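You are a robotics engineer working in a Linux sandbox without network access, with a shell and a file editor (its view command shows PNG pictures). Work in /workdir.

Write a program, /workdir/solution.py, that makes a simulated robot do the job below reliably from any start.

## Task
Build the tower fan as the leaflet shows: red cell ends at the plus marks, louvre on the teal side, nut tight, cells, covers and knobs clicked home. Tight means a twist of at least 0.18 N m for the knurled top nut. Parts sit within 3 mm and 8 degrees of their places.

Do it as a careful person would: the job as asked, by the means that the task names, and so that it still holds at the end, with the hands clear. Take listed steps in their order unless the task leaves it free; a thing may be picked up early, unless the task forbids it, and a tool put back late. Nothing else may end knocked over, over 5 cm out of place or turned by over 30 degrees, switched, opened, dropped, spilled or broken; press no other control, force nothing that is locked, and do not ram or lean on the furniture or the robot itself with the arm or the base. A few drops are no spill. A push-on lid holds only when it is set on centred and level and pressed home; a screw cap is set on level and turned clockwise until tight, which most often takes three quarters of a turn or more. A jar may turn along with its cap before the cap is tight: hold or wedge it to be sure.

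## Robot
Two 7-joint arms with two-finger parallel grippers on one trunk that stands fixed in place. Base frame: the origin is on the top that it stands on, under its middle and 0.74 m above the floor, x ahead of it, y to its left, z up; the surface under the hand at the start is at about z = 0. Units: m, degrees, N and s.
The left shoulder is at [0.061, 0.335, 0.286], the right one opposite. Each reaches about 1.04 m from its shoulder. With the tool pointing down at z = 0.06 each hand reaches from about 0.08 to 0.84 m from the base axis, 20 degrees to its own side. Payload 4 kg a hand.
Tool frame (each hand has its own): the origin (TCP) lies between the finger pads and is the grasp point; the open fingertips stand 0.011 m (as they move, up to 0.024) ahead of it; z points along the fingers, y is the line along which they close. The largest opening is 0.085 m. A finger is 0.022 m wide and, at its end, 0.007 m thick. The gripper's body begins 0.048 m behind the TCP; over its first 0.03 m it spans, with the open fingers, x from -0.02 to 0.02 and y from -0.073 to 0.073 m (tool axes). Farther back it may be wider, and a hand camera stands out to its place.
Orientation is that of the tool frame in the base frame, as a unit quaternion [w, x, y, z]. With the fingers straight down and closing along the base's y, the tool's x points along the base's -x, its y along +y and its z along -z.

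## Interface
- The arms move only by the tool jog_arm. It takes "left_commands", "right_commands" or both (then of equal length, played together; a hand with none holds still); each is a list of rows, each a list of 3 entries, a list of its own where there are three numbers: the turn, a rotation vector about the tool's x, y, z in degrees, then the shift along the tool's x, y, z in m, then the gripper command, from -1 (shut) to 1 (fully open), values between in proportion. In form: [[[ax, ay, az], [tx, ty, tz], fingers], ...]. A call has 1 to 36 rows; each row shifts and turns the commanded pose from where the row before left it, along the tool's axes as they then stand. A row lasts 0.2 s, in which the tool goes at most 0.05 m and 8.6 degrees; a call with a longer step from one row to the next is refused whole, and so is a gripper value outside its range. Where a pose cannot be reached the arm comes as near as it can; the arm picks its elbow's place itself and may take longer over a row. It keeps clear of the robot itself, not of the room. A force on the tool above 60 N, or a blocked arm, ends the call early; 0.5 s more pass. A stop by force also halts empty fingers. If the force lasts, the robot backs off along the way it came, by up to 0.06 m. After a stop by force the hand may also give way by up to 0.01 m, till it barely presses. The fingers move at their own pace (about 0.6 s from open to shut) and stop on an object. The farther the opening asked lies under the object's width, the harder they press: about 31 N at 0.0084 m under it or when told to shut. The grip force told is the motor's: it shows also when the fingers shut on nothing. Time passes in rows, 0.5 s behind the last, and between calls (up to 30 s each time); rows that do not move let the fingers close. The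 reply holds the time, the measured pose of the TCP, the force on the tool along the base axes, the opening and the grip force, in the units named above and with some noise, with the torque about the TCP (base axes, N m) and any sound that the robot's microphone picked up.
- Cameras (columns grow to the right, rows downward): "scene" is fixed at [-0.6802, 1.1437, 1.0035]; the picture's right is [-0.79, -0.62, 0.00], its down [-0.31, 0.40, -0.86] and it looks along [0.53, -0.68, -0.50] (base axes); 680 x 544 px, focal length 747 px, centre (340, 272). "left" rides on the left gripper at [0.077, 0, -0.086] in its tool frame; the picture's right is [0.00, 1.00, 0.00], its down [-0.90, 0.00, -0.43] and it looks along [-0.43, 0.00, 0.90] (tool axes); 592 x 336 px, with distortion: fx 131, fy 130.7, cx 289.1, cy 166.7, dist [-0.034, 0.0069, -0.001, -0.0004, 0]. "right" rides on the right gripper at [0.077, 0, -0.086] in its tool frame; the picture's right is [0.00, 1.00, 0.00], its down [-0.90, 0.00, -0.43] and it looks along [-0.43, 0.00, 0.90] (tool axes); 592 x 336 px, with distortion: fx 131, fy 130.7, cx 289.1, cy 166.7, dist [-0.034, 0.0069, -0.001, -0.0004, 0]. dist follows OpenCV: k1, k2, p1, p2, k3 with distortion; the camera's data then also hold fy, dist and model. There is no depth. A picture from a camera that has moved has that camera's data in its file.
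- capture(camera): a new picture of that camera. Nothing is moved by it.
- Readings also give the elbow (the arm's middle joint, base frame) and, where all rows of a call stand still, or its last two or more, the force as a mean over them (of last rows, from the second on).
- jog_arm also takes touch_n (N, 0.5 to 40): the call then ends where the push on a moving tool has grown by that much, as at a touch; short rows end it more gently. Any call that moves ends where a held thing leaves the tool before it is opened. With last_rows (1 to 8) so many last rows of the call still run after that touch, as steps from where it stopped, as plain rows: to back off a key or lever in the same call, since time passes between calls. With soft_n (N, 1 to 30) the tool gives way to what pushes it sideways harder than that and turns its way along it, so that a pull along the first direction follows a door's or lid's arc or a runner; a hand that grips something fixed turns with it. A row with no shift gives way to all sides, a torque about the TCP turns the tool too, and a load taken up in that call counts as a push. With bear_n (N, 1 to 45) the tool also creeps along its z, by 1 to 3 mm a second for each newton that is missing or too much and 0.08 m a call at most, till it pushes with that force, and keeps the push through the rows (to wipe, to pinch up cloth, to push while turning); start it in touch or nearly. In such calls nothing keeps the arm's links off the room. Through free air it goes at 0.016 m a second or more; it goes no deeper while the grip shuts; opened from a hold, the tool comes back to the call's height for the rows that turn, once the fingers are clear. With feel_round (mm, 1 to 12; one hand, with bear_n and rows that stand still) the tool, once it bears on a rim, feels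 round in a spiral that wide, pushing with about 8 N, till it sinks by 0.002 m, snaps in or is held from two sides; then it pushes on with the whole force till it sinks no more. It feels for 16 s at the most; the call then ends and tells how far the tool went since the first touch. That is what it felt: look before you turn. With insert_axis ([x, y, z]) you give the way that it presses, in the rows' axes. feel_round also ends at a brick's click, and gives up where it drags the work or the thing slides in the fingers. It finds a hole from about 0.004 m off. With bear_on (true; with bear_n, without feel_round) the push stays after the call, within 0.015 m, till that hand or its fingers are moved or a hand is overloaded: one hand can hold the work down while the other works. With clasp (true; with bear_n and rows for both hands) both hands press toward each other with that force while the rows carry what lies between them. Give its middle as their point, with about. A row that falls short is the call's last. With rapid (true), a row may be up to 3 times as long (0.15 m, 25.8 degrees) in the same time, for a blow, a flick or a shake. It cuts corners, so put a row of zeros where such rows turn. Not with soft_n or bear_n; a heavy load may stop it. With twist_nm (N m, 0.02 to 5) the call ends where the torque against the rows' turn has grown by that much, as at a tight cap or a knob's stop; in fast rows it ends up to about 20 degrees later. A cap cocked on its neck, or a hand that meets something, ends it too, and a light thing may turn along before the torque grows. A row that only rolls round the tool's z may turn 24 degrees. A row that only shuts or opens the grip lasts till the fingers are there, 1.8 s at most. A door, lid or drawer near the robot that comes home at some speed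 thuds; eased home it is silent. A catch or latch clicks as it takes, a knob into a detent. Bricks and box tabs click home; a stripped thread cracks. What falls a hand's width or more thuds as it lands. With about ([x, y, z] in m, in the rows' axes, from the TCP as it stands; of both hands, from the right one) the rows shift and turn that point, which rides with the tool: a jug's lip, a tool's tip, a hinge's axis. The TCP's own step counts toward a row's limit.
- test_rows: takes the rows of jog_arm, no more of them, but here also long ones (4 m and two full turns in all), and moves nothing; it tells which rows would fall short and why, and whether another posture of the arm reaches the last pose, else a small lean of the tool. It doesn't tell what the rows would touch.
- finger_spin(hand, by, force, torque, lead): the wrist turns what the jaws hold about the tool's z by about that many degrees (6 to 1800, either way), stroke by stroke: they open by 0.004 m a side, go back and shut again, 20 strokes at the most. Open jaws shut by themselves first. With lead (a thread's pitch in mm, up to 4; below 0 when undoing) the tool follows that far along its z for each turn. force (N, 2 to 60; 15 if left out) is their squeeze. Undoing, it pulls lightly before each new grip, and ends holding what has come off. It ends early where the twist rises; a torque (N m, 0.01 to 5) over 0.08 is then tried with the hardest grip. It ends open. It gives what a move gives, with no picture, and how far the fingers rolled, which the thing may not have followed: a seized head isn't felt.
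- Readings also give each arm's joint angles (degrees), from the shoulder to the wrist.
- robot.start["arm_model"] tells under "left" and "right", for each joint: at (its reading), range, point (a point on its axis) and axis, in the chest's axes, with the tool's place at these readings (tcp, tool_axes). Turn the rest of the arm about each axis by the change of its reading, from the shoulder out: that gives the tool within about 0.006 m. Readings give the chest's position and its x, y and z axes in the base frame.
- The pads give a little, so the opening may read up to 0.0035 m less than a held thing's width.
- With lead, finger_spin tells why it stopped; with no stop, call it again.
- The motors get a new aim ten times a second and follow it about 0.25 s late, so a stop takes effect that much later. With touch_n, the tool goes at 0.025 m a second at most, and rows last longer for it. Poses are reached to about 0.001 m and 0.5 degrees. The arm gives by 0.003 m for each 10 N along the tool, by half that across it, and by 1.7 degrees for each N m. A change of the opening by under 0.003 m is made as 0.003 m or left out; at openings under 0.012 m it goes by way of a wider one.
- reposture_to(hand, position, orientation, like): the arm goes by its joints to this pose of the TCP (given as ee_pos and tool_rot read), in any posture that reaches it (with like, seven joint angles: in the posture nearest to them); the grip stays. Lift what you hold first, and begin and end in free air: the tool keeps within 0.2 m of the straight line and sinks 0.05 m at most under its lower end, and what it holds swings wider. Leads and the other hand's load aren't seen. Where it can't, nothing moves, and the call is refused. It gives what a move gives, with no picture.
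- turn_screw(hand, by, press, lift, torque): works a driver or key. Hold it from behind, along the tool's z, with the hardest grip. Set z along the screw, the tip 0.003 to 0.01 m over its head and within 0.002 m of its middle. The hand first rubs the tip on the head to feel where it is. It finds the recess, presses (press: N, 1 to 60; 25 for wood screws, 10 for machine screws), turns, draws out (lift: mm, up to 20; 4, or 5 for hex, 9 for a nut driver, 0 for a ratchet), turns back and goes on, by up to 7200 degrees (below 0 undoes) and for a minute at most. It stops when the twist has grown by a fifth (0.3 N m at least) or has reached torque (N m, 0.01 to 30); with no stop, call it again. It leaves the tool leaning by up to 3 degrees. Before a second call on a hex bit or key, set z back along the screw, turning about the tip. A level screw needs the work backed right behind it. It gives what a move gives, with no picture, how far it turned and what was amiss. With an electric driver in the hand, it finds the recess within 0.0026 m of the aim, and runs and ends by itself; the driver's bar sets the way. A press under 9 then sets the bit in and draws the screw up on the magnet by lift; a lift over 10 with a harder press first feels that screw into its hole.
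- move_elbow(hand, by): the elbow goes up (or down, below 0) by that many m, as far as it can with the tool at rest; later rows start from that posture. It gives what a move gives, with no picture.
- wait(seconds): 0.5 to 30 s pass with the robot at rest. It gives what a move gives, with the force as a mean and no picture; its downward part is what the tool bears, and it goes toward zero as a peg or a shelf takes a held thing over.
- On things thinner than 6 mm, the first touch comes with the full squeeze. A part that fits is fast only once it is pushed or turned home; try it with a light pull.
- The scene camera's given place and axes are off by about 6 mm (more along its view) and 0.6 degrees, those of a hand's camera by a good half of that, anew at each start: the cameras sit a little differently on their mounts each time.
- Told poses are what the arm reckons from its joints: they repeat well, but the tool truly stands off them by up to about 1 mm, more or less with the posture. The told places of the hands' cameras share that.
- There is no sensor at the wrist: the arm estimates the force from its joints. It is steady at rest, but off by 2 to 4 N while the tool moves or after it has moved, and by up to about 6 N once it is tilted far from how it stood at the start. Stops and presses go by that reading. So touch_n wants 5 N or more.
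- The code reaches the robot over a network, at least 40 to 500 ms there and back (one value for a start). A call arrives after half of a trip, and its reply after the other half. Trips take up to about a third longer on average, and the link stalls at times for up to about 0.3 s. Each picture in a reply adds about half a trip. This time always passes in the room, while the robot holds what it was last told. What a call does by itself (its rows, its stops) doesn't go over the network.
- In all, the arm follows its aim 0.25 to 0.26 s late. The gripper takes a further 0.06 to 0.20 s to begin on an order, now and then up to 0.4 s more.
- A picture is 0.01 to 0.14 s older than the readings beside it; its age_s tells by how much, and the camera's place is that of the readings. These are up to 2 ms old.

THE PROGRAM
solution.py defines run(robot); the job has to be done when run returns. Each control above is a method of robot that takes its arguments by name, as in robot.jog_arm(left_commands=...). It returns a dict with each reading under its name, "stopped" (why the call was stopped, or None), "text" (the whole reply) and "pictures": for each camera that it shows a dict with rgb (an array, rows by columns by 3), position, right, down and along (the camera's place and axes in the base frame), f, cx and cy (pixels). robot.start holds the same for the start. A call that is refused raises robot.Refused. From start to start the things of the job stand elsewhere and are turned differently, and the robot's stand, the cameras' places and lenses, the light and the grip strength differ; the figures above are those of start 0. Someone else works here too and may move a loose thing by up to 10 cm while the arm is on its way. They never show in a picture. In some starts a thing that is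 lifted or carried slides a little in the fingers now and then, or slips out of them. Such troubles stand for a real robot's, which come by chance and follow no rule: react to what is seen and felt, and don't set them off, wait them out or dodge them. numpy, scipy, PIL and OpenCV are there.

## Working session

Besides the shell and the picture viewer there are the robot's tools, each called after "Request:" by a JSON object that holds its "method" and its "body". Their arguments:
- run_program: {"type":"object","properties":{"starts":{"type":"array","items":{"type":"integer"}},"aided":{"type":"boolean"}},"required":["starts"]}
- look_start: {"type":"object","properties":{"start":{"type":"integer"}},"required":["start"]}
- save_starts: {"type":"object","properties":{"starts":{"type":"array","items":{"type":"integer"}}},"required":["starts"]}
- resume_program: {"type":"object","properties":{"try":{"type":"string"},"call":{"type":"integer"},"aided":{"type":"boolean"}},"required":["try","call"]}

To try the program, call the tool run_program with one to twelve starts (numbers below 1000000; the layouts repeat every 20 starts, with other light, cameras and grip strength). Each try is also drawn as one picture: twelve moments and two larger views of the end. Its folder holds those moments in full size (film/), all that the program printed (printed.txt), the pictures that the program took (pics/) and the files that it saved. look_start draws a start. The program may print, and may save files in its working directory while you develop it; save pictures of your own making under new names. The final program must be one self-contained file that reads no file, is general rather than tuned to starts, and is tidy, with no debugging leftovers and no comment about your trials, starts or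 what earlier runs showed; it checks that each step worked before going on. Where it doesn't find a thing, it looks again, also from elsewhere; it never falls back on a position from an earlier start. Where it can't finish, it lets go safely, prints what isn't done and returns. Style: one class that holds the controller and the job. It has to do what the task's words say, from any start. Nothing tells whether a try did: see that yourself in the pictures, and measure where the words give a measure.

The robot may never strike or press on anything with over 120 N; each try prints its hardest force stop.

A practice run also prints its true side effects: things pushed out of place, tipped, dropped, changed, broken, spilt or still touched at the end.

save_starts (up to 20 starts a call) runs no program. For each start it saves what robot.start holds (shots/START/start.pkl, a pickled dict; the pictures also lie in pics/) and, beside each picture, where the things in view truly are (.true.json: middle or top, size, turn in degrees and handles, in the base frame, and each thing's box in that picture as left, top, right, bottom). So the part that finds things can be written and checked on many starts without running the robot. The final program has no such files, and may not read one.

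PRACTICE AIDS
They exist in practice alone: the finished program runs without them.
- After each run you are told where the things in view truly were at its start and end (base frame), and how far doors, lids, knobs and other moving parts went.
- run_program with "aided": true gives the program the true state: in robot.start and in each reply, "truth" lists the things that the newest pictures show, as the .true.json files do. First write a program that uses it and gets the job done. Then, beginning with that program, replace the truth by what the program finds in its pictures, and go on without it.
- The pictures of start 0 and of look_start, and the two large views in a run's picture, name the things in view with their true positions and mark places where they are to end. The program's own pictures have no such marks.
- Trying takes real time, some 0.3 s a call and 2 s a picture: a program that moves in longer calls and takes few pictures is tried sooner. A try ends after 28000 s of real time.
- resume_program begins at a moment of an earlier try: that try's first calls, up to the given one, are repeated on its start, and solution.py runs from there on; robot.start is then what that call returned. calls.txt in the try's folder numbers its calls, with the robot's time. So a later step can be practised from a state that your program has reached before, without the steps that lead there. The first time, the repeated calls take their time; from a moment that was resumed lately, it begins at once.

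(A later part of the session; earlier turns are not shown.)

Request:
{"method": "run_program", "body": {"starts": [40,41,42,43,48,55,56,57], "aided": true}}

```text
start 40: the program ran to its end; ended at 588 s after 266 calls; force stops 0; side effects: none; picture: runs/011_start40/film.png
truly, at the start (base frame, m): tower base middle [0.22, -0.071, 0.076], turned -7.0 degrees; ring motor middle [0.385, 0.344, 0.009], turned -140.0 degrees; top plate middle [0.217, -0.279, 0.011], turned 166.0 degrees; impeller drum middle [0.277, 0.064, 0.016], turned -124.0 degrees; impeller drum middle [0.063, 0.144, 0.016], turned -135.0 degrees; impeller drum middle [-0.006, 0.133, 0.016], turned 167.0 degrees; grooved side middle [0.37, -0.24, 0.065], turned 73.0 degrees; grooved side middle [0.356, -0.287, 0.065], turned -107.0 degrees; slatted louvre middle [0.312, -0.359, 0.065], turned -107.0 degrees; intake mesh middle [0.358, -0.373, 0.065], turned -107.0 degrees; knurled top nut middle [-0.033, -0.267, 0.01], turned 121.0 degrees; tower cell middle [0.175, 0.058, 0.009], turned 162.0 degrees; cell cover middle [0.146, 0.205, 0.011], turned -108.0 degrees; fluted knob middle [-0.048, -0.35, 0.007], turned 39.0 degrees; tower cell middle [0.279, 0.227, 0.009], turned -133.0 degrees; cell cover middle [0.195, 0.339, 0.011], turned -65.0 degrees
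truly, at the end (base frame, m): tower base middle [0.228, -0.152, 0.076], turned -8.0 degrees; ring motor middle [0.385, 0.344, 0.009], turned -140.0 degrees; top plate middle [0.217, -0.279, 0.011], turned 166.0 degrees; impeller drum middle [0.277, 0.064, 0.016], turned -124.0 degrees; impeller drum middle [0.063, 0.144, 0.016], turned -135.0 degrees; impeller drum middle [-0.006, 0.133, 0.016], turned 167.0 degrees; grooved side middle [0.37, -0.24, 0.065], turned 73.0 degrees; grooved side middle [0.356, -0.287, 0.065], turned -107.0 degrees; slatted louvre middle [0.312, -0.359, 0.065], turned -107.0 degrees; intake mesh middle [0.358, -0.373, 0.065], turned -107.0 degrees; knurled top nut middle [-0.033, -0.267, 0.01], turned 121.0 degrees; tower cell middle [0.222, -0.198, 0.023], turned 99.0 degrees; cell cover middle [0.146, 0.205, 0.011], turned -108.0 degrees; fluted knob middle [-0.048, -0.35, 0.007], turned 39.0 degrees; tower cell middle [0.35, 0.425, 0.009], turned -179.0 degrees; cell cover middle [0.195, 0.339, 0.011], turned -65.0 degrees

start 41: the program ran to its end; ended at 862 s after 423 calls; force stops 0; side effects: tf side0 is still touched; picture: runs/011_start41/film.png
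truly, at the start (base frame, m): tower base middle [0.074, -0.168, 0.076], turned -153.0 degrees; ring motor middle [0.324, -0.15, 0.009], turned -136.0 degrees; top plate middle [0.325, -0.528, 0.011], turned 105.0 degrees; impeller drum middle [0.24, -0.17, 0.016], turned 32.0 degrees; impeller drum middle [0.35, 0.228, 0.016], turned 168.0 degrees; grooved side middle [0.333, -0.268, 0.065], turned 77.0 degrees; grooved side middle [0.321, -0.317, 0.065], turned -103.0 degrees; slatted louvre middle [0.282, -0.391, 0.065], turned -103.0 degrees; intake mesh middle [0.328, -0.402, 0.065], turned -103.0 degrees; knurled top nut middle [0.216, -0.273, 0.01], turned -161.0 degrees; tower cell middle [0.143, 0.027, 0.009], turned 124.0 degrees; cell cover middle [0.141, 0.159, 0.011], turned -16.0 degrees; tower cell middle [0.327, 0.101, 0.009], turned 76.0 degrees; cell cover middle [0.243, 0.302, 0.011], turned -68.0 degrees; fluted knob middle [0.177, -0.506, 0.007], turned -78.0 degrees; tower fan leaflet middle [0.549, -0.036, 0.133], turned -86.0 degrees
truly, at the end (base frame, m): tower base middle [0.075, -0.167, 0.076], turned -153.0 degrees; ring motor middle [0.075, -0.168, 0.023], turned 0.0 degrees; top plate middle [0.325, -0.528, 0.011], turned 105.0 degrees; impeller drum middle [0.075, -0.168, 0.048], turned 13.0 degrees; impeller drum middle [0.075, -0.168, 0.112], turned -37.0 degrees; impeller drum middle [0.075, -0.168, 0.08], turned -92.0 degrees; grooved side middle [0.324, 0.497, 0.349], turned -150.0 degrees; grooved side middle [0.049, -0.18, 0.073], turned -153.0 degrees; slatted louvre middle [0.282, -0.391, 0.065], turned -103.0 degrees; intake mesh middle [0.329, -0.402, 0.065], turned -103.0 degrees; knurled top nut middle [0.216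, -0.273, 0.01], turned -161.0 degrees; cell cover middle [0.054, -0.126, 0.025], turned 27.0 degrees; fluted knob middle [0.098, -0.433, 0.007], turned 130.0 degrees; cell cover middle [0.096, -0.208, 0.025], turned 27.0 degrees; fluted knob middle [0.177, -0.506, 0.007], turned -78.0 degrees; carton of louvres middle [0.543, -0.375, 0.085], turned -89.0 degrees

start 42: the program ran to its end; ended at 973 s after 477 calls; force stops 0; side effects: none; picture: runs/011_start42/film.png
truly, at the start (base frame, m): tower base middle [0.28, -0.201, 0.076], turned -179.0 degrees; ring motor middle [0.347, 0.082, 0.009], turned -107.0 degrees; top plate middle [0.286, -0.341, 0.011], turned -177.0 degrees; impeller drum middle [0.418, -0.123, 0.016], turned 129.0 degrees; impeller drum middle [0.336, 0.152, 0.016], turned 174.0 degrees; impeller drum middle [0.404, 0.004, 0.016], turned -105.0 degrees; grooved side middle [0.273, -0.442, 0.065], turned 104.0 degrees; grooved side middle [0.286, -0.49, 0.065], turned -76.0 degrees; slatted louvre middle [0.285, -0.574, 0.065], turned -76.0 degrees; intake mesh middle [0.332, -0.562, 0.065], turned -76.0 degrees; tower cell middle [0.154, -0.014, 0.009], turned 137.0 degrees; cell cover middle [0.061, 0.112, 0.011], turned -98.0 degrees; tower cell middle [0.251, 0.039, 0.009], turned 89.0 degrees; cell cover middle [0.177, 0.16, 0.011], turned 72.0 degrees; fluted knob middle [-0.005, -0.583, 0.007], turned -179.0 degrees; carton of louvres middle [0.593, -0.525, 0.085], turned -89.0 degrees
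truly, at the end (base frame, m): tower base middle [0.28, -0.201, 0.076], turned -179.0 degrees; top plate middle [0.28, -0.201, 0.137], turned -179.0 degrees; impeller drum middle [0.281, -0.201, 0.112], turned 81.0 degrees; impeller drum middle [0.281, -0.201, 0.08], turned -59.0 degrees; grooved side middle [0.251, -0.201, 0.073], turned -180.0 degrees; grooved side middle [0.309, -0.201, 0.073], turned 1.0 degrees; slatted louvre middle [0.28, -0.178, 0.073], turned 1.0 degrees; intake mesh middle [0.281, -0.223, 0.073], turned 1.0 degrees; knurled top nut middle [0.28, -0.201, 0.15], turned 51.0 degrees; cell cover middle [0.281, -0.247, 0.025], turned 1.0 degrees; fluted knob middle [0.254, -0.201, 0.147], turned 101.0 degrees; cell cover middle [0.28, -0.155, 0.025], turned 1.0 degrees; fluted knob middle [0.306, -0.2, 0.147], turned -119.0 degrees; slotted block middle [0.292, -0.514, 0.012], turned -76.0 degrees; carton of louvres middle [0.593, -0.525, 0.085], turned -89.0 degrees; carton of trim rings middle [0.599, 0.555, 0.055], turned -88.0 degrees

start 43: the program ran to its end; ended at 941 s after 401 calls; force stops 0; side effects: tf drum1 is still touched; picture: runs/011_start43/film.png
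truly, at the start (base frame, m): tower base middle [0.333, -0.246, 0.076], turned 179.0 degrees; ring motor middle [0.353, -0.04, 0.009], turned -158.0 degrees; top plate middle [0.18, -0.319, 0.011], turned 9.0 degrees; impeller drum middle [0.213, -0.221, 0.016], turned 39.0 degrees; impeller drum middle [0.26, 0.084, 0.016], turned 115.0 degrees; impeller drum middle [0.126, -0.078, 0.016], turned -84.0 degrees; grooved side middle [0.31, -0.367, 0.065], turned 108.0 degrees; grooved side middle [0.326, -0.415, 0.065], turned -72.0 degrees; slatted louvre middle [0.331, -0.498, 0.065], turned -72.0 degrees; intake mesh middle [0.377, -0.483, 0.065], turned -72.0 degrees; knurled top nut middle [0.15, -0.469, 0.01], turned -52.0 degrees; tower cell middle [0.272, -0.066, 0.009], turned 5.0 degrees; cell cover middle [0.105, 0.128, 0.011], turned 114.0 degrees; fluted knob middle [0.209, -0.581, 0.007], turned -178.0 degrees; tower cell middle [0.219, 0.032, 0.009], turned 178.0 degrees; cell cover middle [0.351, 0.172, 0.011], turned 97.0 degrees
truly, at the end (base frame, m): tower base middle [0.348, -0.225, 0.076], turned 176.0 degrees; ring motor middle [0.348, -0.224, 0.023], turned 172.0 degrees; top plate middle [0.18, -0.319, 0.011], turned 9.0 degrees; impeller drum middle [0.347, -0.224, 0.048], turned 64.0 degrees; impeller drum middle [0.33, -0.501, 0.386], turned 9.0 degrees; impeller drum middle [0.126, -0.078, 0.016], turned -84.0 degrees; grooved side middle [0.31, -0.367, 0.065], turned 108.0 degrees; grooved side middle [0.326, -0.415, 0.065], turned -72.0 degrees; slatted louvre middle [0.331, -0.498, 0.065], turned -72.0 degrees; intake mesh middle [0.377, -0.483, 0.065], turned -72.0 degrees; knurled top nut middle [0.15, -0.469, 0.01], turned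 -52.0 degrees; cell cover middle [0.345, -0.271, 0.025], turned -4.0 degrees; fluted knob middle [0.209, -0.581, 0.007], turned -178.0 degrees; cell cover middle [0.351, -0.179, 0.025], turned -4.0 degrees; fluted knob middle [0.315, -0.692, 0.007], turned -148.0 degrees; slotted block middle [0.334, -0.438, 0.012], turned -72.0 degrees

start 48: the program ran to its end; ended at 866 s after 419 calls; force stops 0; side effects: tf drum1 is still touched; picture: runs/011_start48/film.png
truly, at the start (base frame, m): tower base middle [0.395, -0.262, 0.076], turned -162.0 degrees; ring motor middle [0.381, -0.069, 0.009], turned 136.0 degrees; top plate middle [0.117, -0.18, 0.011], turned -91.0 degrees; impeller drum middle [0.158, -0.051, 0.016], turned 166.0 degrees; impeller drum middle [0.374, 0.095, 0.016], turned 161.0 degrees; impeller drum middle [0.111, 0.105, 0.016], turned 80.0 degrees; grooved side middle [0.343, -0.398, 0.065], turned 84.0 degrees; grooved side middle [0.337, -0.447, 0.065], turned -96.0 degrees; slatted louvre middle [0.307, -0.526, 0.065], turned -96.0 degrees; intake mesh middle [0.354, -0.531, 0.065], turned -96.0 degrees; knurled top nut middle [0.167, -0.496, 0.01], turned -175.0 degrees; tower cell middle [0.253, -0.141, 0.009], turned 94.0 degrees; cell cover middle [0.116, 0.183, 0.011], turned 131.0 degrees; fluted knob middle [0.252, -0.596, 0.007], turned 152.0 degrees; tower cell middle [0.306, -0.109, 0.009], turned -107.0 degrees; cell cover middle [0.394, 0.232, 0.011], turned -2.0 degrees
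truly, at the end (base frame, m): tower base middle [0.402, -0.257, 0.076], turned -161.0 degrees; ring motor middle [0.401, -0.257, 0.023], turned 113.0 degrees; top plate middle [0.117, -0.18, 0.011], turned -91.0 degrees; impeller drum middle [0.401, -0.258, 0.048], turned -145.0 degrees; impeller drum middle [0.33, -0.5, 0.387], turned 56.0 degrees; impeller drum middle [0.111, 0.105, 0.016], turned 80.0 degrees; grooved side middle [0.343, -0.398, 0.065], turned 84.0 degrees; grooved side middle [0.337, -0.447, 0.065], turned -96.0 degrees; slatted louvre middle [0.307, -0.526, 0.065], turned -96.0 degrees; intake mesh middle [0.354, -0.531, 0.065], turned -96.0 degrees; knurled top nut middle [0.167, -0.496, 0.01], turned -175.0 degrees; cell cover middle [0.387, -0.214, 0.025], turned 19.0 degrees; fluted knob middle [0.252, -0.596, 0.007], turned 152.0 degrees; cell cover middle [0.416, -0.301, 0.025], turned -160.0 degrees; fluted knob middle [0.214, -0.7, 0.007], turned 106.0 degrees; slotted block middle [0.334, -0.472, 0.012], turned -96.0 degrees

start 55: the program ran to its end; ended at 1097 s after 518 calls; force stops 0; side effects: none; picture: runs/011_start55/film.png
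truly, at the start (base frame, m): tower base middle [0.202, -0.027, 0.076], turned -96.0 degrees; ring motor middle [0.261, 0.423, 0.009], turned -168.0 degrees; top plate middle [0.059, -0.452, 0.011], turned 85.0 degrees; impeller drum middle [0.066, 0.14, 0.016], turned -33.0 degrees; impeller drum middle [0.42, 0.093, 0.016], turned 82.0 degrees; impeller drum middle [0.342, 0.344, 0.016], turned 164.0 degrees; grooved side middle [0.313, -0.171, 0.065], turned 120.0 degrees; grooved side middle [0.337, -0.214, 0.065], turned -60.0 degrees; slatted louvre middle [0.359, -0.295, 0.065], turned -60.0 degrees; intake mesh middle [0.4, -0.272, 0.065], turned -60.0 degrees; knurled top nut middle [0.234, -0.214, 0.01], turned -102.0 degrees; tower cell middle [0.332, 0.11, 0.009], turned 8.0 degrees; cell cover middle [0.224, 0.199, 0.011], turned -18.0 degrees; fluted knob middle [0.259, -0.388, 0.007], turned 55.0 degrees; tower cell middle [0.311, 0.177, 0.009], turned -79.0 degrees; cell cover middle [0.196, 0.328, 0.011], turned -107.0 degrees
truly, at the end (base frame, m): tower base middle [0.202, -0.027, 0.076], turned -96.0 degrees; ring motor middle [0.449, -0.141, 0.009], turned -102.0 degrees; top plate middle [0.059, -0.452, 0.011], turned 85.0 degrees; impeller drum middle [0.066, 0.14, 0.016], turned -33.0 degrees; impeller drum middle [0.42, 0.093, 0.016], turned 82.0 degrees; impeller drum middle [0.342, 0.344, 0.016], turned 164.0 degrees; grooved side middle [0.313, -0.171, 0.065], turned 120.0 degrees; grooved side middle [0.337, -0.214, 0.065], turned -60.0 degrees; slatted louvre middle [0.359, -0.295, 0.065], turned -60.0 degrees; intake mesh middle [0.4, -0.272, 0.065], turned -60.0 degrees; knurled top nut middle [0.234, -0.214, 0.01], turned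 -102.0 degrees; cell cover middle [0.156, -0.022, 0.025], turned 84.0 degrees; fluted knob middle [0.259, -0.388, 0.007], turned 55.0 degrees; cell cover middle [0.248, -0.032, 0.025], turned 84.0 degrees; fluted knob middle [0.174, -0.347, 0.007], turned 79.0 degrees; carton of drums middle [0.593, 0.525, 0.055], turned -92.0 degrees

start 56: the program ran to its end; ended at 866 s after 445 calls; force stops 0; side effects: tf side1 is still touched; picture: runs/011_start56/film.png
truly, at the start (base frame, m): tower base middle [0.19, -0.077, 0.076], turned 86.0 degrees; ring motor middle [0.342, 0.161, 0.009], turned -9.0 degrees; top plate middle [0.347, -0.214, 0.011], turned 72.0 degrees; impeller drum middle [0.19, 0.056, 0.016], turned 38.0 degrees; impeller drum middle [0.367, 0.066, 0.016], turned -89.0 degrees; impeller drum middle [0.085, 0.147, 0.016], turned 177.0 degrees; grooved side middle [0.383, -0.336, 0.065], turned 68.0 degrees; grooved side middle [0.364, -0.383, 0.065], turned -112.0 degrees; slatted louvre middle [0.313, -0.449, 0.065], turned -112.0 degrees; intake mesh middle [0.358, -0.468, 0.065], turned -112.0 degrees; knurled top nut middle [-0.031, -0.326, 0.01], turned -33.0 degrees; tower cell middle [0.198, 0.131, 0.009], turned -15.0 degrees; cell cover middle [0.201, 0.208, 0.011], turned 121.0 degrees; fluted knob middle [0.137, -0.33, 0.007], turned -130.0 degrees; tower cell middle [0.315, -0.019, 0.009], turned 103.0 degrees; cell cover middle [0.371, 0.291, 0.011], turned -97.0 degrees
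truly, at the end (base frame, m): tower base middle [0.192, -0.077, 0.076], turned 87.0 degrees; top plate middle [0.347, -0.214, 0.011], turned 72.0 degrees; impeller drum middle [0.192, -0.076, 0.048], turned 80.0 degrees; impeller drum middle [0.192, -0.076, 0.08], turned -14.0 degrees; impeller drum middle [0.192, -0.076, 0.112], turned 144.0 degrees; grooved side middle [0.193, -0.048, 0.073], turned 87.0 degrees; grooved side middle [0.339, -0.505, 0.338], turned 150.0 degrees; slatted louvre middle [0.313, -0.449, 0.065], turned -112.0 degrees; intake mesh middle [0.358, -0.468, 0.065], turned -112.0 degrees; knurled top nut middle [-0.031, -0.326, 0.01], turned -33.0 degrees; cell cover middle [0.238, -0.079, 0.025], turned -93.0 degrees; fluted knob middle [0.137, -0.33, 0.007], turned -130.0 degrees; cell cover middle [0.146, -0.074, 0.025], turned -93.0 degrees; fluted knob middle [0.363, -0.54, 0.007], turned -122.0 degrees; slotted block middle [0.354, -0.406, 0.012], turned -112.0 degrees; carton of louvres middle [0.593, -0.425, 0.085], turned -89.0 degrees

start 57: the program ran to its end; ended at 778 s after 342 calls; force stops 0; side effects: tf drum0 is still touched; picture: runs/011_start57/film.png
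truly, at the start (base frame, m): tower base middle [0.378, -0.202, 0.076], turned -17.0 degrees; ring motor middle [0.264, -0.091, 0.009], turned 166.0 degrees; top plate middle [0.382, -0.52, 0.011], turned 32.0 degrees; impeller drum middle [0.219, 0.168, 0.016], turned 43.0 degrees; impeller drum middle [0.351, 0.019, 0.016], turned -164.0 degrees; impeller drum middle [0.129, -0.024, 0.016], turned -151.0 degrees; grooved side middle [0.275, -0.428, 0.065], turned 85.0 degrees; grooved side middle [0.27, -0.478, 0.065], turned -95.0 degrees; slatted louvre middle [0.242, -0.556, 0.065], turned -95.0 degrees; intake mesh middle [0.289, -0.561, 0.065], turned -95.0 degrees; tower cell middle [0.203, -0.217, 0.009], turned -42.0 degrees; cell cover middle [0.122, 0.128, 0.011], turned -72.0 degrees; tower cell middle [0.206, 0.002, 0.009], turned -60.0 degrees; cell cover middle [0.282, 0.092, 0.011], turned 91.0 degrees; fluted knob middle [0.245, -0.648, 0.007], turned -50.0 degrees; carton of louvres middle [0.593, -0.525, 0.085], turned -89.0 degrees
truly, at the end (base frame, m): tower base middle [0.376, -0.201, 0.076], turned -19.0 degrees; ring motor middle [0.376, -0.2, 0.023], turned -120.0 degrees; top plate middle [0.382, -0.52, 0.011], turned 32.0 degrees; impeller drum middle [0.33, -0.5, 0.389], turned -62.0 degrees; impeller drum middle [0.376, -0.201, 0.048], turned -152.0 degrees; impeller drum middle [0.129, -0.024, 0.016], turned -151.0 degrees; grooved side middle [0.275, -0.428, 0.065], turned 85.0 degrees; grooved side middle [0.27, -0.478, 0.065], turned -95.0 degrees; slatted louvre middle [0.242, -0.556, 0.065], turned -95.0 degrees; intake mesh middle [0.289, -0.561, 0.065], turned -95.0 degrees; knurled top nut middle [0.132, -0.469,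 0.01], turned -17.0 degrees; cell cover middle [0.391, -0.157, 0.025], turned 162.0 degrees; fluted knob middle [0.077, -0.449, 0.007], turned -66.0 degrees; cell cover middle [0.361, -0.244, 0.025], turned -19.0 degrees; fluted knob middle [0.245, -0.648, 0.007], turned -50.0 degrees; slotted block middle [0.268, -0.502, 0.012], turned -95.0 degrees
```

```bash
cd /workdir && cat runs/011_start42/log.txt | cut -c1-210 | sed 's/jog_arm//' | awk '/== first cell/,/== second cell/;/== first cover/,/== second cover/;/== ring/,/== second drum/;/== first side/,/== first knob/' | head -130
```

```text
== first cell call 51 clock 109.6 cpu 27
  aim 56 cell [0.59] [0.66] moved [0.3, 0.1, -0.0] err [0.8, 0.5, -0.2] yaw 0.2 tilt 0.0/0
  grasp left pitch -24 [155.0, -14.0, 9.0]
  hold 64 [0.63, 0.62] 63 moved [-0.6, 0.0, -1.3] [0.0, 0.5, 0.1] err [1.5, 0.1, 0.9] yaw -0.1 tilt 1.1/0
  tower 64 0.62 176 moved [0.6, -0.4, -0.5] err [1.0, 0.4, -0.5] yaw -0.3 tilt 0.0/0
  hold 67 [0.66, 0.66] 65 moved [-1.0, 0.1, -0.9] [-0.0, 0.2, 0.0] err [1.3, -0.3, 0.9] yaw 0.6 tilt 1.1/1
  tower 67 0.67 172 moved [0.3, -0.2, 0.8] err [1.3, 0.3, 0.3] yaw -0.2 tilt 0.0/0
  hold 70 [0.67, 0.67] 64 moved [-1.0, -0.1, -0.9] [0.2, 0.3, 0.3] err [0.9, -0.3, 0.9] yaw -0.3 tilt 1.0/0
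  tower 70 0.66 173 moved [0.1, 0.1, 0.0] err [1.5, 0.4, 0.3] yaw -0.2 tilt 0.0/0
  home 23.3
  # 72  {'touch_n': 8} [286.3, -154.8, 45.5] z 27.3 F [-0.9, -1.9, -1.1] Tz -0.15 w 0.0181 |  TOUCH
  # 73  {'touch_n': 30} [286.6, -155.2, 41.6] z 23.5 F [-3.6, 7.4, 21.4] Tz -0.1 w 0.0181 |  heard: snap
  # 74  {} [286.6, -155.3, 41.6] z 23.5 F [-3.1, 6.1, 18.1] Tz -0.1 w 0.0181 | 
  tower 78 0.63 222 moved [-0.3, -0.2, -1.1] err [1.1, 0.1, -0.8] yaw -0.4 tilt 0.0/0
== second cell call 78 clock 163.9 cpu 29
== first cover call 104 clock 200.4 cpu 30
  aim 109 cover [0.92] [0.88] moved [-0.4, 0.7, -0.0] err [0.4, 0.7, -0.0] yaw -0.1 tilt 0.0/0
  grasp left pitch 36 [177.0, 161.0, 11.0]
  hold 117 [0.73, 0.73] 71 moved [-0.2, -0.0, 0.4] [0.2, -0.1, -0.2] err [1.4, 0.2, -0.3] yaw -0.0 tilt 1.0/1
  tower 117 0.83 83 moved [0.9, 0.2, 0.9] err [2.3, 0.6, 0.0] yaw 0.1 tilt 0.0/0
  hold 120 [0.71, 0.71] 71 moved [0.2, 0.0, 0.0] [0.1, 0.3, -0.1] err [1.9, 0.6, 0.6] yaw -0.1 tilt 1.2/0
  tower 120 0.71 257 moved [-0.7, -0.5, 0.4] err [1.6, 0.1, 0.4] yaw 0.1 tilt 0.0/0
  home 25.4
  # 122  {'touch_n': 8} [272.5, -155.2, 46.4] z 27.0 F [0.3, 2.6, -1.4] Tz 0.03 w 0.0292 | 
  # 123  {'touch_n': 30} [272.6, -155.3, 44.5] z 25.2 F [-1.9, 9.4, 19.6] Tz -0.05 w 0.0292 |  heard: snap
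  # 124  {} [272.6, -155.3, 44.5] z 25.2 F [-1.7, 9.0, 18.2] Tz -0.06 w 0.0292 | 
  tower 128 0.85 137 moved [0.5, 0.6, 0.1] err [2.1, 0.7, 0.5] yaw 0.4 tilt 0.0/0
== second cover call 128 clock 239.4 cpu 31
== ring motor call 174 clock 324.1 cpu 34
  aim 180 motor [0.59] [0.61] moved [-1.4, -0.5, -0.0] err [-0.7, 0.4, -0.0] yaw 0 tilt 0.0/0
  grasp right pitch -35 [346.0, 82.0, 9.0]
  hold 190 [0.68, 0.72] 56 moved [-1.1, 0.2, 1.0] [-0.1, 1.2, 0.1] err [-0.2, 0.7, -0.0] yaw 0 tilt 1.5/0
  tower 190 0.73 263 moved [-0.9, -0.1, -0.9] err [0.1, 0.0, -1.3] yaw -0.3 tilt 0.0/0
  hold 193 [0.71, 0.74] 56 moved [-1.0, 0.2, 1.0] [-0.2, 1.3, 0.1] err [-0.1, -0.2, -0.5] yaw 0 tilt 1.1/1
  tower 193 0.71 274 moved [0.4, 0.1, 0.1] err [0.5, 0.1, -1.3] yaw -0.3 tilt 0.0/0
  home 21.7
  # 195  {'touch_n': 8} [284.7, -192.9, 55.9] z 34.8 F [2.4, -1.8, 1.0] Tz -0.08 w 0.0397 | 
  tower 199 0.7 279 moved [-0.2, 0.0, -0.2] err [0.3, 0.1, -1.5] yaw -0.3 tilt 0.0/0
== first drum call 199 clock 369.9 cpu 35
  aim 202 drum [0.59] [0.66] moved [-0.6, -1.3, -0.0] err [0.0, -1.4, -0.0] yaw 0 tilt 0.0/0
  grasp right pitch -35 [336.0, 151.0, 16.0]
  hold 211 [0.68, 0.73] 60 moved [-2.0, 0.0, 1.7] [0.1, -0.8, -0.1] err [-1.2, 0.6, -0.4] yaw 0 tilt 1.3/1
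  tower 211 0.64 274 moved [-0.4, -0.0, 0.3] err [-0.1, 0.1, -1.2] yaw -0.0 tilt 0.0/0
  hold 214 [0.66, 0.71] 59 moved [-1.5, 0.1, 1.4] [0.1, -0.8, -0.1] err [-0.1, 0.8, -0.5] yaw 0 tilt 1.0/1
  tower 214 0.65 285 moved [0.2, 0.1, -0.0] err [0.1, 0.2, -1.2] yaw -0.1 tilt 0.0/0
  home 46.8
  # 216  {'touch_n': 8} [286.6, -194.5, 64.5] z 48.8 F [0.2, -2.2, 3.2] Tz -0.05 w 0.0383 | 
  tower 220 0.63 287 moved [0.2, 0.2, 0.2] err [0.3, 0.4, -1.1] yaw -0.1 tilt 0.0/0
== second drum call 220 clock 404.6 cpu 36
== first side call 272 clock 488.8 cpu 38
  aim 275 side [0.58] [] moved [2.1, -0.8, 0.0] err [2.8, 0.5, 0.0] yaw 0.0 tilt 0.5/0
  grasp right pitch -12 [276.0, -441.0, 65.0]
  hold 283 [0.68, 0.77] 123 moved [-0.1, 1.0, -0.6] [-0.7, -0.4, 0.3] err [0.7, 0.0, -0.1] yaw -0.3 tilt 1.4/1
  tower 283 0.62 286 moved [-1.2, -0.3, 1.0] err [-0.4, 0.6, -0.5] yaw -0.3 tilt 0.0/0
  hold 286 [0.48, 0.49] 125 moved [0.5, 0.7, -0.1] [-0.3, 1.1, 0.1] err [1.2, 0.2, -1.1] yaw -0.1 tilt 1.8/0
  tower 286 0.57 402 moved [0.3, -0.4, -0.6] err [-0.1, 0.2, -1.1] yaw -0.2 tilt 0.0/0
  hold 289 [0.54, 0.54] 124 moved [0.0, 0.3, 0.2] [-0.1, 0.9, 0.4] err [1.0, 1.0, -1.4] yaw -0.4 tilt 1.1/2
  tower 289 0.58 396 moved [0.1, 0.0, 0.0] err [-0.1, 0.3, -1.1] yaw -0.1 tilt 0.0/0
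  home 71.9
  # 291  {'touch_n': 8} [254.8, -200.8, 125.7] z 72.6 F [3.5, 0.7, 1.5] Tz -0.23 w 0.054 | 
  # 292  {'touch_n': 15} [254.5, -201.8, 125.2] z 72.1 F [1.7, -0.5, 1.9] Tz -0.27 w 0.054 |  TOUCH
  # 293  {} [254.4, -201.4, 126.0] z 72.9 F [1.9, -0.6, 0.2] Tz -0.17 w 0.054 | 
  tower 297 0.66 336 moved [-0.7, 0.1, 0.4] err [-0.8, 0.4, -0.7] yaw -0.0 tilt 0.0/0
== second side call 297 clock 522.9 cpu 39
  aim 300 side [0.42] [] moved [-0.8, -0.2, -0.1] err [-1.1, 0.6, -0.1] yaw 0.2 tilt 0.0/0
  grasp right pitch -12 [285.0, -489.0, 65.0]
  hold 308 [0.72, 0.72] 126 moved [-0.4, 0.3, -0.2] [0.0, 0.0, 0.1] err [0.6, 0.2, -0.3] yaw 0.1 tilt 1.0/0
  tower 308 0.63 264 moved [-0.4, 0.2, 0.6] err [-1.2, 0.6, -0.1] yaw 0.3 tilt 0.0/0
  hold 311 [0.69, 0.69] 124 moved [-0.5, 0.2, -0.3] [-0.1, -0.2, -0.0] err [0.2, 0.4, -0.1] yaw 0.2 tilt 1.0/0
  tower 311 0.65 184 moved [1.4, 0.0, -0.3] err [0.2, 0.6, -0.4] yaw -0.1 tilt 0.0/0
  hold 314 [0.7, 0.7] 124 moved [-0.5, 0.2, -0.4] [-0.0, -0.4, 0.1] err [-0.2, 0.9, -0.0] yaw 0.0 tilt 1.0/0
  tower 314 0.65 184 moved [-0.2, -0.0, 0.3] err [0.0, 0.6, -0.1] yaw -0.2 tilt 0.0/0
  home 72.9
  # 316  {'touch_n': 8} [311.7, -200.7, 126.4] z 74.3 F [0.6, 0.5, 1.1] Tz -0.06 w 0.054 | 
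  # 317  {'touch_n': 15} [312.1, -200.4, 125.2] z 73.1 F [0.9, 0.3, 2.0] Tz -0.04 w 0.054 |  TOUCH
  # 318  {} [311.8, -200.9, 126.8] z 74.7 F [1.8, 0.0, 0.4] Tz -0.2 w 0.054 | 
  tower 322 0.66 290 moved [-0.8, -0.1, -0.7] err [-0.8, 0.5, -0.8] yaw -0.1 tilt 0.0/0
== louvre call 322 clock 555.5 cpu 40
  aim 325 louvre [0.68] [] moved [-0.4, -0.6, -0.2] err [-0.6, 0.5, -0.7] yaw -0.0 tilt 3.9/3
  grasp right pitch -12 [284.0, -574.0, 64.0]
  hold 334 [0.68, 0.68] 125 moved [0.6, 0.1, 0.5] [0.2, 1.1, -0.3] err [0.0, 0.5, -0.7] yaw -1.0 tilt 1.4/1
  tower 334 0.61 259 moved [1.4, 0.1, 0.5] err [0.6, 0.6, -0.3] yaw -0.1 tilt 0.0/0
  hold 337 [0.71, 0.73] 126 moved [0.5, 0.1, 0.6] [0.2, 1.3, -0.3] err [0.0, 0.9, -1.1] yaw -1.0 tilt 1.1/1
  tower 337 0.68 239 moved [-0.4, 0.3, 0.1] err [0.2, 0.9, -0.2] yaw 0.1 tilt 0.0/0
  home 72.3
  # 339  {'touch_n': 8} [279.2, -175.8, 159.3] z 98.0 F [1.6, 0.2, 1.2] Tz -0.04 w 0.0548 | 
  tower 343 0.71 256 moved [0.3, -0.3, -0.1] err [0.5, 0.6, -0.2] yaw -0.2 tilt 0.0/0
== mesh call 343 clock 589.9 cpu 41
  aim 346 mesh [0.79] [] moved [0.6, 0.2, -0.0] err [-0.0, 0.9, -0.5] yaw 0.5 tilt 3.2/3
  grasp right pitch -12 [332.0, -561.0, 64.0]
  hold 354 [0.91, 0.91] 123 moved [0.4, 0.3, -0.1] [-0.1, 0.5, -0.1] err [-0.2, 1.4, 0.1] yaw -0.4 tilt 1.3/1
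  tower 354 0.66 269 moved [-0.4, -0.1, -0.3] err [0.1, 0.5, -0.6] yaw -0.1 tilt 0.0/0
  hold 357 [0.87, 0.87] 121 moved [0.2, 0.4, -0.2] [-0.2, 0.1, -0.1] err [0.0, 1.4, -0.5] yaw 0.1 tilt 1.0/0
  tower 357 0.69 273 moved [0.0, 0.2, -0.2] err [0.1, 0.8, -0.8] yaw -0.1 tilt 0.0/0
  home 71.7
  # 359  {'touch_n': 8} [280.9, -222.4, 156.5] z 96.1 F [2.5, 0.0, 1.1] Tz -0.08 w 0.0548 | 
  tower 363 0.65 243 moved [0.3, -0.3, 0.4] err [0.4, 0.5, -0.4] yaw -0.1 tilt 0.0/0
== top plate call 363 clock 622.0 cpu 42
  aim 366 plate [0.81] [0.83] moved [-0.4, 1.2, 0.0] err [-0.2, 0.2, 0.0] yaw 0.0 tilt 0.0/0
  grasp right pitch -12 [286.0, -341.0, 11.0]
  hold 375 [0.82, 0.83] 124 moved [0.9, 0.2, -0.7] [0.1, -1.2, -0.0] err [1.2, 0.8, 0.1] yaw 0.1 tilt 1.5/0
  tower 375 0.67 257 moved [-0.6, -0.2, -0.5] err [-0.2, 0.3, -0.9] yaw -0.1 tilt 0.0/0
  hold 378 [0.84, 0.84] 125 moved [0.9, 0.2, -0.7] [0.0, -1.3, 0.1] err [0.9, -0.0, 0.4] yaw -0.4 tilt 1.0/1
  tower 378 0.7 220 moved [0.1, 0.0, 0.1] err [-0.1, 0.3, -0.9] yaw -0.1 tilt 0.0/0
  home 136.1
  # 380  {'touch_n': 8} [282.0, -200.9, 151.6] z 137.9 F [3.6, -0.8, 5.0] Tz -0.25 w 0.0581 | 
  # 381  {'touch_n': 15} [281.6, -200.9, 150.9] z 137.2 F [2.2, -1.2, 1.1] Tz -0.29 w 0.0581 |  TOUCH
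  # 382  {} [281.8, -201.2, 152.8] z 139.1 F [3.1, -1.0, -0.6] Tz -0.25 w 0.0581 | 
  tower 386 0.69 270 moved [-0.4, 0.2, 0.7] err [-0.5, 0.5, -0.2] yaw -0.2 tilt 0.0/0
== nut call 386 clock 650.5 cpu 43
  aim 389 nut [0.52] [0.69] moved [-0.1, -0.9, -0.0] err [0.2, -0.2, 0.0] yaw 0 tilt 0.0/0
  grasp right pitch -24 [127.0, -495.0, 10.0]
  # 400  {'touch_n': 6} [290.9, -15.3, 36.7] z 9.6 F [2.4, -0.3, 2.2] Tz -0.07 w 0.0248 |  TOUCH
  aim 407 nut [0.61] [0.75] moved [-1.7, 1.1, -0.0] err [0.3, 1.5, -0.0] yaw 0 tilt 0.0/0
  grasp right pitch 0 [284.0, -14.0, 10.0]
  hold 415 [0.78, 0.78] 41 moved [-0.2, 0.1, 0.2] [-0.1, -0.5, 0.0] err [0.3, 0.8, -0.7] yaw 0 tilt 1.0/0
  tower 415 0.75 240 moved [-0.0, 0.1, -0.1] err [-0.5, 0.6, -0.2] yaw 0.1 tilt 0.0/0
  hold 418 [0.59, 0.58] 41 moved [-0.2, 0.2, 0.2] [-0.1, 0.2, 0.0] err [1.0, 0.4, -0.1] yaw 0 tilt 1.2/0
  tower 418 0.73 254 moved [0.7, -0.1, 0.2] err [0.2, 0.6, -0.1] yaw 0.0 tilt 0.0/0
  home 149.4
  # 420  {'touch_n': 8} [280.9, -200.2, 180.3] z 155.7 F [0.7, 0.2, 2.4] Tz -0.2 w 0.0251 | 
  # 421 finger_spin {'hand': 'right', 'by': 1080, 'force': 20, 'torque': 0.07, 'lead': 1.0} [279.4, -201.2, 176.9] z 152.3 F [1.6, -0.3, -0.6] Tz -0.16 w 0.0381 | fingers rolled: 880.0 strokes: 6
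  # 422 finger_spin {'hand': 'right', 'by': 1080, 'force': 20, 'torque': 0.07, 'lead': 1.0} [279.6, -201.0, 174.0] z 149.4 F [0.4, -0.6, -0.2] Tz 0.09 w 0.0381 | fingers rolled: 890.0 strokes: 6
  # 423 finger_spin {'hand': 'right', 'by': 1080, 'force': 20, 'torque': 0.07, 'lead': 1.0} [279.7, -200.6, 172.0] z 147.4 F [1.3, 0.7, -0.1] Tz -0.1 w 0.0381 | fingers rolled: 372.0 strokes: 5 stopped: the twi
  # 424 finger_spin {'hand': 'right', 'by': 1080, 'force': 20, 'torque': 0.07, 'lead': 1.0} [279.8, -200.6, 172.0] z 147.4 F [1.2, 0.7, -0.1] Tz -0.09 w 0.0381 | fingers rolled: 1.0 strokes: 2 stopped: the twis
  tower 428 0.76 260 moved [-0.7, 0.2, -0.0] err [-0.5, 0.8, -0.1] yaw -0.2 tilt 0.0/0
== first knob call 428 clock 899.6 cpu 46
```

```bash
cd /workdir && for s in 40 41 42 43 48 55 56 57; do echo "--- $s"; grep -v "^  \|^==" runs/011_start$s/log.txt | cut -c1-200; done; grep "==" runs/011_start42/log.txt | cut -d' ' -f2- | tr '\n' ';'
```

```text
--- 40
looking round: the base does not show alike in all pictures
first cell: the first cell does not click
first cell: the first cell does not go in
first cell: there is no way to put the cell down
first cell: the left arm was stopped: stopped (left hand): the held thing left the tool; the commanded pose is now the measured one
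Not done: first cell, second cell, first cover, second cover, ring motor, first drum, second drum, third drum, first side, second side, louvre, mesh, top plate, nut, first knob, second knob
END 266 588.1
--- 41
second side: the second side does not go in
second side: reposture_to was refused: it found no way there; nothing moved
second side: the base is not to be seen
second side: the base is not to be seen
Not done: second side, louvre, mesh, top plate, nut, first knob, second knob
END 423 861.5
--- 42
END 477 973.2
--- 43
second drum: the second drum does not go in
second drum: the second drum does not go in
second drum: the second drum does not go in
second drum: reposture_to was refused: it found no way there; nothing moved
Not done: second drum, third drum, first side, second side, louvre, mesh, top plate, nut, first knob, second knob
END 401 940.5
--- 48
second drum: the second drum does not go in
second drum: the second drum does not go in
second drum: the second drum does not go in
second drum: reposture_to was refused: it found no way there; nothing moved
Not done: second drum, third drum, first side, second side, louvre, mesh, top plate, nut, first knob, second knob
END 419 866.1
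--- 55
looking round: the base does not show alike in all pictures
looking round: the base does not show alike in all pictures
looking round: the base does not show alike in all pictures
ring motor: the motor is not between the fingers
ring motor: the ring motor does not line up
ring motor: the ring motor does not line up
ring motor: the base is not to be seen
Not done: ring motor, first drum, second drum, third drum, first side, second side, louvre, mesh, top plate, nut, first knob, second knob
END 518 1096.8
--- 56
second side: the second side does not line up
second side: reposture_to was refused: it found no way there; nothing moved
second side: reposture_to was refused: it found no way there; nothing moved
second side: the second side does not go in
Not done: second side, louvre, mesh, top plate, nut, first knob, second knob
END 445 866.3
--- 57
second drum: the second drum does not go in
second drum: reposture_to was refused: it found no way there; nothing moved
second drum: reposture_to was refused: it found no way there; nothing moved
second drum: reposture_to was refused: it found no way there; nothing moved
Not done: second drum, third drum, first side, second side, louvre, mesh, top plate, nut, first knob, second knob
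END 342 777.3
looking round call 2 clock 4.9 cpu 0;making room call 51 clock 109.6 cpu 27;first cell call 51 clock 109.6 cpu 27;second cell call 78 clock 163.9 cpu 29;first cover call 104 clock 200.4 cpu 30;second cover call 128 clock 239.4 cpu 31;ring motor call 174 clock 324.1 cpu 34;first drum call 199 clock 369.9 cpu 35;second drum call 220 clock 404.6 cpu 36;third drum call 250 clock 457.3 cpu 38;first side call 272 clock 488.8 cpu 38;second side call 297 clock 522.9 cpu 39;louvre call 322 clock 555.5 cpu 40;mesh call 343 clock 589.9 cpu 41;top plate call 363 clock 622.0 cpu 42;nut call 386 clock 650.5 cpu 43;first knob call 428 clock 899.6 cpu 46;second knob call 452 clock 935.7 cpu 47;
```

```bash
cd /workdir && f(){ cut -c1-200 | sed 's/jog_arm//'; }; sed -n '1,32p' runs/011_start40/log.txt | f; for s in 43 57; do echo "--- $s"; awk '/== second drum/,/RECOVER/' runs/011_start$s/log.txt | head -22 | f; done; for s in 41 56; do echo "--- $s"; awk '/== second side/,/RECOVER/' runs/011_start$s/log.txt | head -20| f; done
```

```text
== looking round call 2 clock 3.7 cpu 0
looking round: the base does not show alike in all pictures
  RECOVER 44
  things base(229,-152) rack(349,-311) side(370,-239) side(356,-287) louvre(313,-359) mesh(359,-373) cover(196,339) cover(147,205) plate(218,-279) cell(176,59) cell(280,228) drum(277,64) drum(64,145) 
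== making room call 99 clock 210.6 cpu 37
== first cell call 99 clock 210.6 cpu 37
  aim 102 cell [0.6] [0.66] moved [-0.4, -1.2, -0.0] err [0.9, 0.0, -0.2] yaw 0.3 tilt 0.0/0
  grasp left pitch -24 [176.0, 58.0, 9.0]
  # 109  {} [215.6, -196.2, 207.7] z 188.5 F [-1.1, 2.3, 1.6] Tz 0.01 w 0.0 |  heard: thud stopped in row 9 (left hand): the held thing left the tool; the commanded pose is now the measured one
  hold 113 [0.21, 0.24] 40 moved [-0.9, 0.2, -0.1] [0.0, -0.5, 0.3] err [0.9, -0.3, 159.4] yaw -111.3 tilt 1.2/170
  tower 113 0.61 177 moved [0.9, 0.1, -0.6] err [1.6, -0.1, -0.6] yaw 0.0 tilt 0.0/0
  hold 116 [0.07, 0.22] 42 moved [9.1, -1.3, -2.9] [0.4, 5.9, -1.0] err [-10.0, -1.2, 13.1] yaw -110.2 tilt 6.5/173
  tower 116 0.62 190 moved [-0.2, -0.0, 0.7] err [1.4, -0.1, 0.1] yaw -0.3 tilt 0.0/0
  hold 119 [0.18, 0.22] 54 moved [0.5, 0.4, -0.1] [-0.1, 0.7, 0.1] err [1.2, -0.3, 13.8] yaw -108.1 tilt 1.6/142
  tower 119 0.64 219 moved [-0.2, 0.2, 0.2] err [1.2, 0.0, 0.3] yaw -0.3 tilt 0.0/0
  hold 122 [0.14, 0.2] 54 moved [0.3, 0.1, -0.2] [-0.0, 0.2, 0.0] err [0.4, -0.9, 15.0] yaw -108.4 tilt 1.6/142
  tower 122 0.64 220 moved [0.1, -0.2, -0.2] err [1.3, -0.1, 0.1] yaw -0.3 tilt 0.0/0
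  home 23.1
  # 124  {'touch_n': 8} [223.5, -196.8, 60.8] z 40.2 F [-1.1, 1.0, 2.8] Tz 0.14 w 0.0 |  TOUCH
  # 125  {'bear_n': 12, 'feel_round': 4} [234.3, -197.4, 43.4] z 22.7 F [-2.2, 1.3, 2.7] Tz 0.27 w 0.0 |  the left tool went since the first touch: [0.01, -0.0003, -0.017] stopped in row 2 (lef
  # 126  {'touch_n': 8} [234.0, -197.6, 44.2] z 23.5 F [-2.0, 1.2, 1.2] Tz 0.18 w 0.0 | 
  # 127  {'touch_n': 30} [234.2, -197.8, 43.1] z 22.4 F [-4.8, 6.4, 19.6] Tz 0.29 w 0.0 | 
  # 128  {} [234.2, -197.8, 43.1] z 22.4 F [-4.6, 5.7, 17.8] Tz 0.29 w 0.0 | 
  # 129  {'touch_n': 34} [234.2, -198.0, 42.8] z 22.1 F [-7.7, 12.9, 37.5] Tz 0.32 w 0.0 | 
  # 130  {} [234.3, -198.1, 42.8] z 22.1 F [-7.4, 12.2, 35.8] Tz 0.34 w 0.0 | 
  # 131  {'touch_n': 38} [234.2, -198.3, 42.4] z 21.7 F [-9.4, 16.0, 52.5] Tz 0.36 w 0.0 | 
  # 132  {} [234.3, -198.4, 42.3] z 21.6 F [-9.2, 15.2, 51.0] Tz 0.39 w 0.0 | 
first cell: the first cell does not click
  RECOVER 132
  things base(229,-152) rack(349,-311) side(371,-239) side(356,-287) louvre(313,-358) mesh(359,-372) cover(196,339) cover(147,205) plate(218,-278) cell(280,228) drum(278,64) drum(65,144) drum(-5,133) 
  aim 186 cell [0.62] [0.68] moved [-0.3, -1.4, -0.0] err [0.6, -0.8, -0.2] yaw -0.3 tilt 0.0/0
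  grasp left pitch -24 [280.0, 226.0, 9.0]
--- 43
== second drum call 219 clock 470.8 cpu 34
  aim 222 drum [0.66] [0.7] moved [-0.8, 1.5, 0.0] err [0.4, 1.8, 0.0] yaw 0 tilt 0.0/0
  grasp right pitch 0 [260.0, 86.0, 16.0]
  hold 231 [0.62, 0.62] 72 moved [0.3, 0.2, -0.0] [-0.1, -3.1, 0.0] err [2.0, 0.7, -0.9] yaw 0 tilt 3.4/0
  tower 231 0.7 279 moved [-0.3, -0.5, 0.7] err [2.4, 1.2, -0.1] yaw 0.0 tilt 0.0/0
  hold 234 [0.74, 0.73] 71 moved [0.1, 0.2, 0.4] [0.1, -2.9, 0.0] err [1.0, 1.0, -1.1] yaw 0 tilt 1.1/3
  tower 234 0.68 267 moved [0.1, 0.2, 0.0] err [2.5, 1.4, -0.1] yaw 0.4 tilt 0.0/0
  home 79.9
  # 236  {'touch_n': 8} [342.9, -226.5, 180.4] z 166.4 F [-0.1, -1.2, 0.8] Tz 0.18 w 0.0387 |  TOUCH
  # 237  {'bear_n': 12, 'feel_round': 4} [342.6, -226.8, 104.3] z 90.3 F [0.1, -0.9, 2.0] Tz 0.34 w 0.0387 |  the right tool went since the first touch: [-0.0003, -0.0004, -0.0758] stopped in r
  # 238  {'touch_n': 8} [342.7, -226.9, 104.3] z 90.3 F [0.0, -1.9, 0.2] Tz 0.29 w 0.0387 |  TOUCH
  # 239  {'bear_n': 12, 'feel_round': 4} [349.4, -224.1, 105.4] z 91.4 F [-8.5, 7.9, 7.5] Tz 0.14 w 0.0387 |  the right tool went since the first touch: [0.0063, 0.0025, 0.0011]
  # 240  {'touch_n': 8} [347.6, -224.0, 105.0] z 91.0 F [-1.9, 1.2, -0.3] Tz -0.02 w 0.0387 |  TOUCH
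second drum: the second drum does not go in
  RECOVER 240
--- 57
== second drum call 193 clock 443.0 cpu 34
  aim 197 drum [0.56] [0.63] moved [1.0, 0.0, -0.0] err [0.8, -1.1, -0.0] yaw 0 tilt 0.0/0
  grasp right pitch 0 [220.0, 167.0, 16.0]
  hold 205 [0.62, 0.62] 66 moved [-0.4, 0.4, -0.5] [0.1, -3.4, 0.0] err [0.3, -1.2, -0.7] yaw 0 tilt 3.5/1
  tower 205 0.64 274 moved [0.3, 0.2, 0.3] err [0.9, -0.8, -0.2] yaw 0.0 tilt 0.0/0
  hold 208 [0.66, 0.66] 67 moved [-0.4, 0.5, -0.5] [0.2, -3.5, 0.0] err [0.8, -1.1, -1.6] yaw 0 tilt 1.0/4
  tower 208 0.64 271 moved [-0.0, 0.1, -0.2] err [0.8, -0.7, -0.4] yaw 0.1 tilt 0.0/0
  home 79.6
  # 210  {'touch_n': 8} [376.9, -202.3, 167.4] z 154.4 F [-1.5, -1.2, -0.7] Tz -0.01 w 0.0383 |  TOUCH
  # 211  {'bear_n': 12, 'feel_round': 4} [377.0, -202.6, 104.2] z 91.2 F [0.7, 1.6, 1.4] Tz 0.04 w 0.0383 |  the right tool went since the first touch: [0.0004, -0.0001, -0.0631] stopped in row
  # 212  {'touch_n': 8} [377.0, -202.6, 104.2] z 91.2 F [0.4, 1.1, 0.9] Tz 0.04 w 0.0383 |  TOUCH
  # 213  {'bear_n': 12, 'feel_round': 4} [376.1, -202.0, 104.7] z 91.7 F [-8.0, 8.3, 10.3] Tz -0.11 w 0.0383 |  the right tool went since the first touch: [-0.0012, 0.0005, 0.0006]
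  # 214  {'touch_n': 8} [374.7, -201.4, 104.0] z 91.0 F [-1.0, 2.3, 0.2] Tz -0.03 w 0.0383 |  TOUCH
second drum: the second drum does not go in
  RECOVER 214
--- 41
== second side call 280 clock 547.7 cpu 42
  aim 284 side [0.73] [] moved [1.0, 0.5, -0.1] err [1.8, 0.1, -0.1] yaw -1.2 tilt 1.6/0
  grasp left pitch 12 [335.0, -268.0, 65.0]
  hold 292 [0.51, 0.6] 123 moved [0.3, -0.6, 1.5] [-0.1, 1.2, -0.0] err [1.8, -2.0, -1.4] yaw -0.6 tilt 1.6/2
  tower 292 0.75 283 moved [0.2, 0.5, -0.0] err [1.0, -1.1, 0.1] yaw -0.6 tilt 0.0/0
  hold 295 [0.33, 0.29] 122 moved [-1.2, -0.5, 0.5] [0.1, -1.0, 0.1] err [3.8, -1.3, -0.6] yaw -0.7 tilt 2.3/1
  tower 295 0.63 354 moved [-0.4, 1.1, -0.2] err [0.6, 0.0, -0.0] yaw -0.0 tilt 0.0/0
  hold 298 [0.34, 0.37] 123 moved [-1.2, -0.1, 1.2] [-0.0, -0.4, 0.0] err [3.1, -0.4, -0.9] yaw -1.2 tilt 1.2/2
  tower 298 0.69 326 moved [-0.2, -0.2, 0.1] err [0.5, -0.2, 0.1] yaw -0.4 tilt 0.0/0
  home 73.1
  # 300  {'touch_n': 8} [102.3, -153.9, 139.9] z 86.4 F [0.1, 0.5, 1.7] Tz 0.07 w 0.0544 |  TOUCH
  # 301  {'bear_n': 12, 'feel_round': 4} [101.6, -153.4, 138.4] z 84.9 F [-0.3, -2.1, 7.7] Tz -0.11 w 0.054 |  the left tool went since the first touch: [-0.0006, 0.0001, -0.0014]
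  # 302  {'touch_n': 8} [102.0, -152.5, 138.4] z 85.0 F [0.0, -1.2, 2.4] Tz 0.02 w 0.054 |  TOUCH
  # 303  {'bear_n': 12, 'feel_round': 4} [101.2, -151.8, 137.8] z 84.4 F [-0.8, -1.8, 9.7] Tz 0.05 w 0.054 |  the left tool went since the first touch: [-0.0008, 0.0, -0.0006]
  # 304  {'touch_n': 8} [102.0, -150.5, 137.8] z 84.3 F [-0.1, 0.4, 2.6] Tz 0.08 w 0.054 |  TOUCH
second side: the second side does not go in
  RECOVER 304
--- 56
== second side call 294 clock 563.7 cpu 40
  aim 297 side [0.87] [] moved [-0.1, 1.2, 0.2] err [-0.1, 2.8, 0.2] yaw -0.1 tilt 1.4/0
  grasp right pitch -12 [364.0, -380.0, 65.0]
  hold 305 [0.85, 0.86] 122 moved [-0.0, -0.4, -1.0] [0.3, -1.0, 0.0] err [0.1, -0.1, 1.4] yaw 0.6 tilt 1.5/1
  tower 305 0.73 290 moved [-0.0, 0.2, -0.0] err [0.1, 1.1, 0.0] yaw 0.6 tilt 0.0/0
  hold 308 [0.67, 0.67] 125 moved [1.0, 0.3, -0.2] [-0.6, 1.5, -0.2] err [0.2, 1.1, 0.1] yaw 1.0 tilt 2.8/0
  tower 308 0.71 331 moved [0.0, -0.7, 0.7] err [0.1, 0.3, 0.7] yaw 0.7 tilt 0.0/0
  hold 311 [0.67, 0.67] 125 moved [0.6, -0.2, -0.6] [0.1, 0.4, 0.0] err [-0.4, 0.4, 0.1] yaw 0.1 tilt 1.6/3
  tower 311 0.69 333 moved [-0.1, 0.1, -0.3] err [0.1, 0.5, 0.4] yaw 0.7 tilt 0.0/0
  hold 314 [0.65, 0.65] 123 moved [1.1, 0.8, -0.3] [-1.0, 1.4, -0.2] err [1.1, 1.4, -0.4] yaw 0.3 tilt 1.7/1
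  tower 314 0.74 330 moved [0.2, 0.1, 0.1] err [0.2, 0.6, 0.5] yaw 0.7 tilt 0.0/0
  hold 317 [0.64, 0.65] 124 moved [1.1, 0.9, -0.4] [-1.2, 1.3, -0.1] err [1.5, 0.7, 0.6] yaw 0.8 tilt 1.0/3
  tower 317 0.72 337 moved [-0.1, -0.1, -0.1] err [0.1, 0.5, 0.3] yaw 0.8 tilt 0.0/0
second side: the second side does not line up
  RECOVER 317
```

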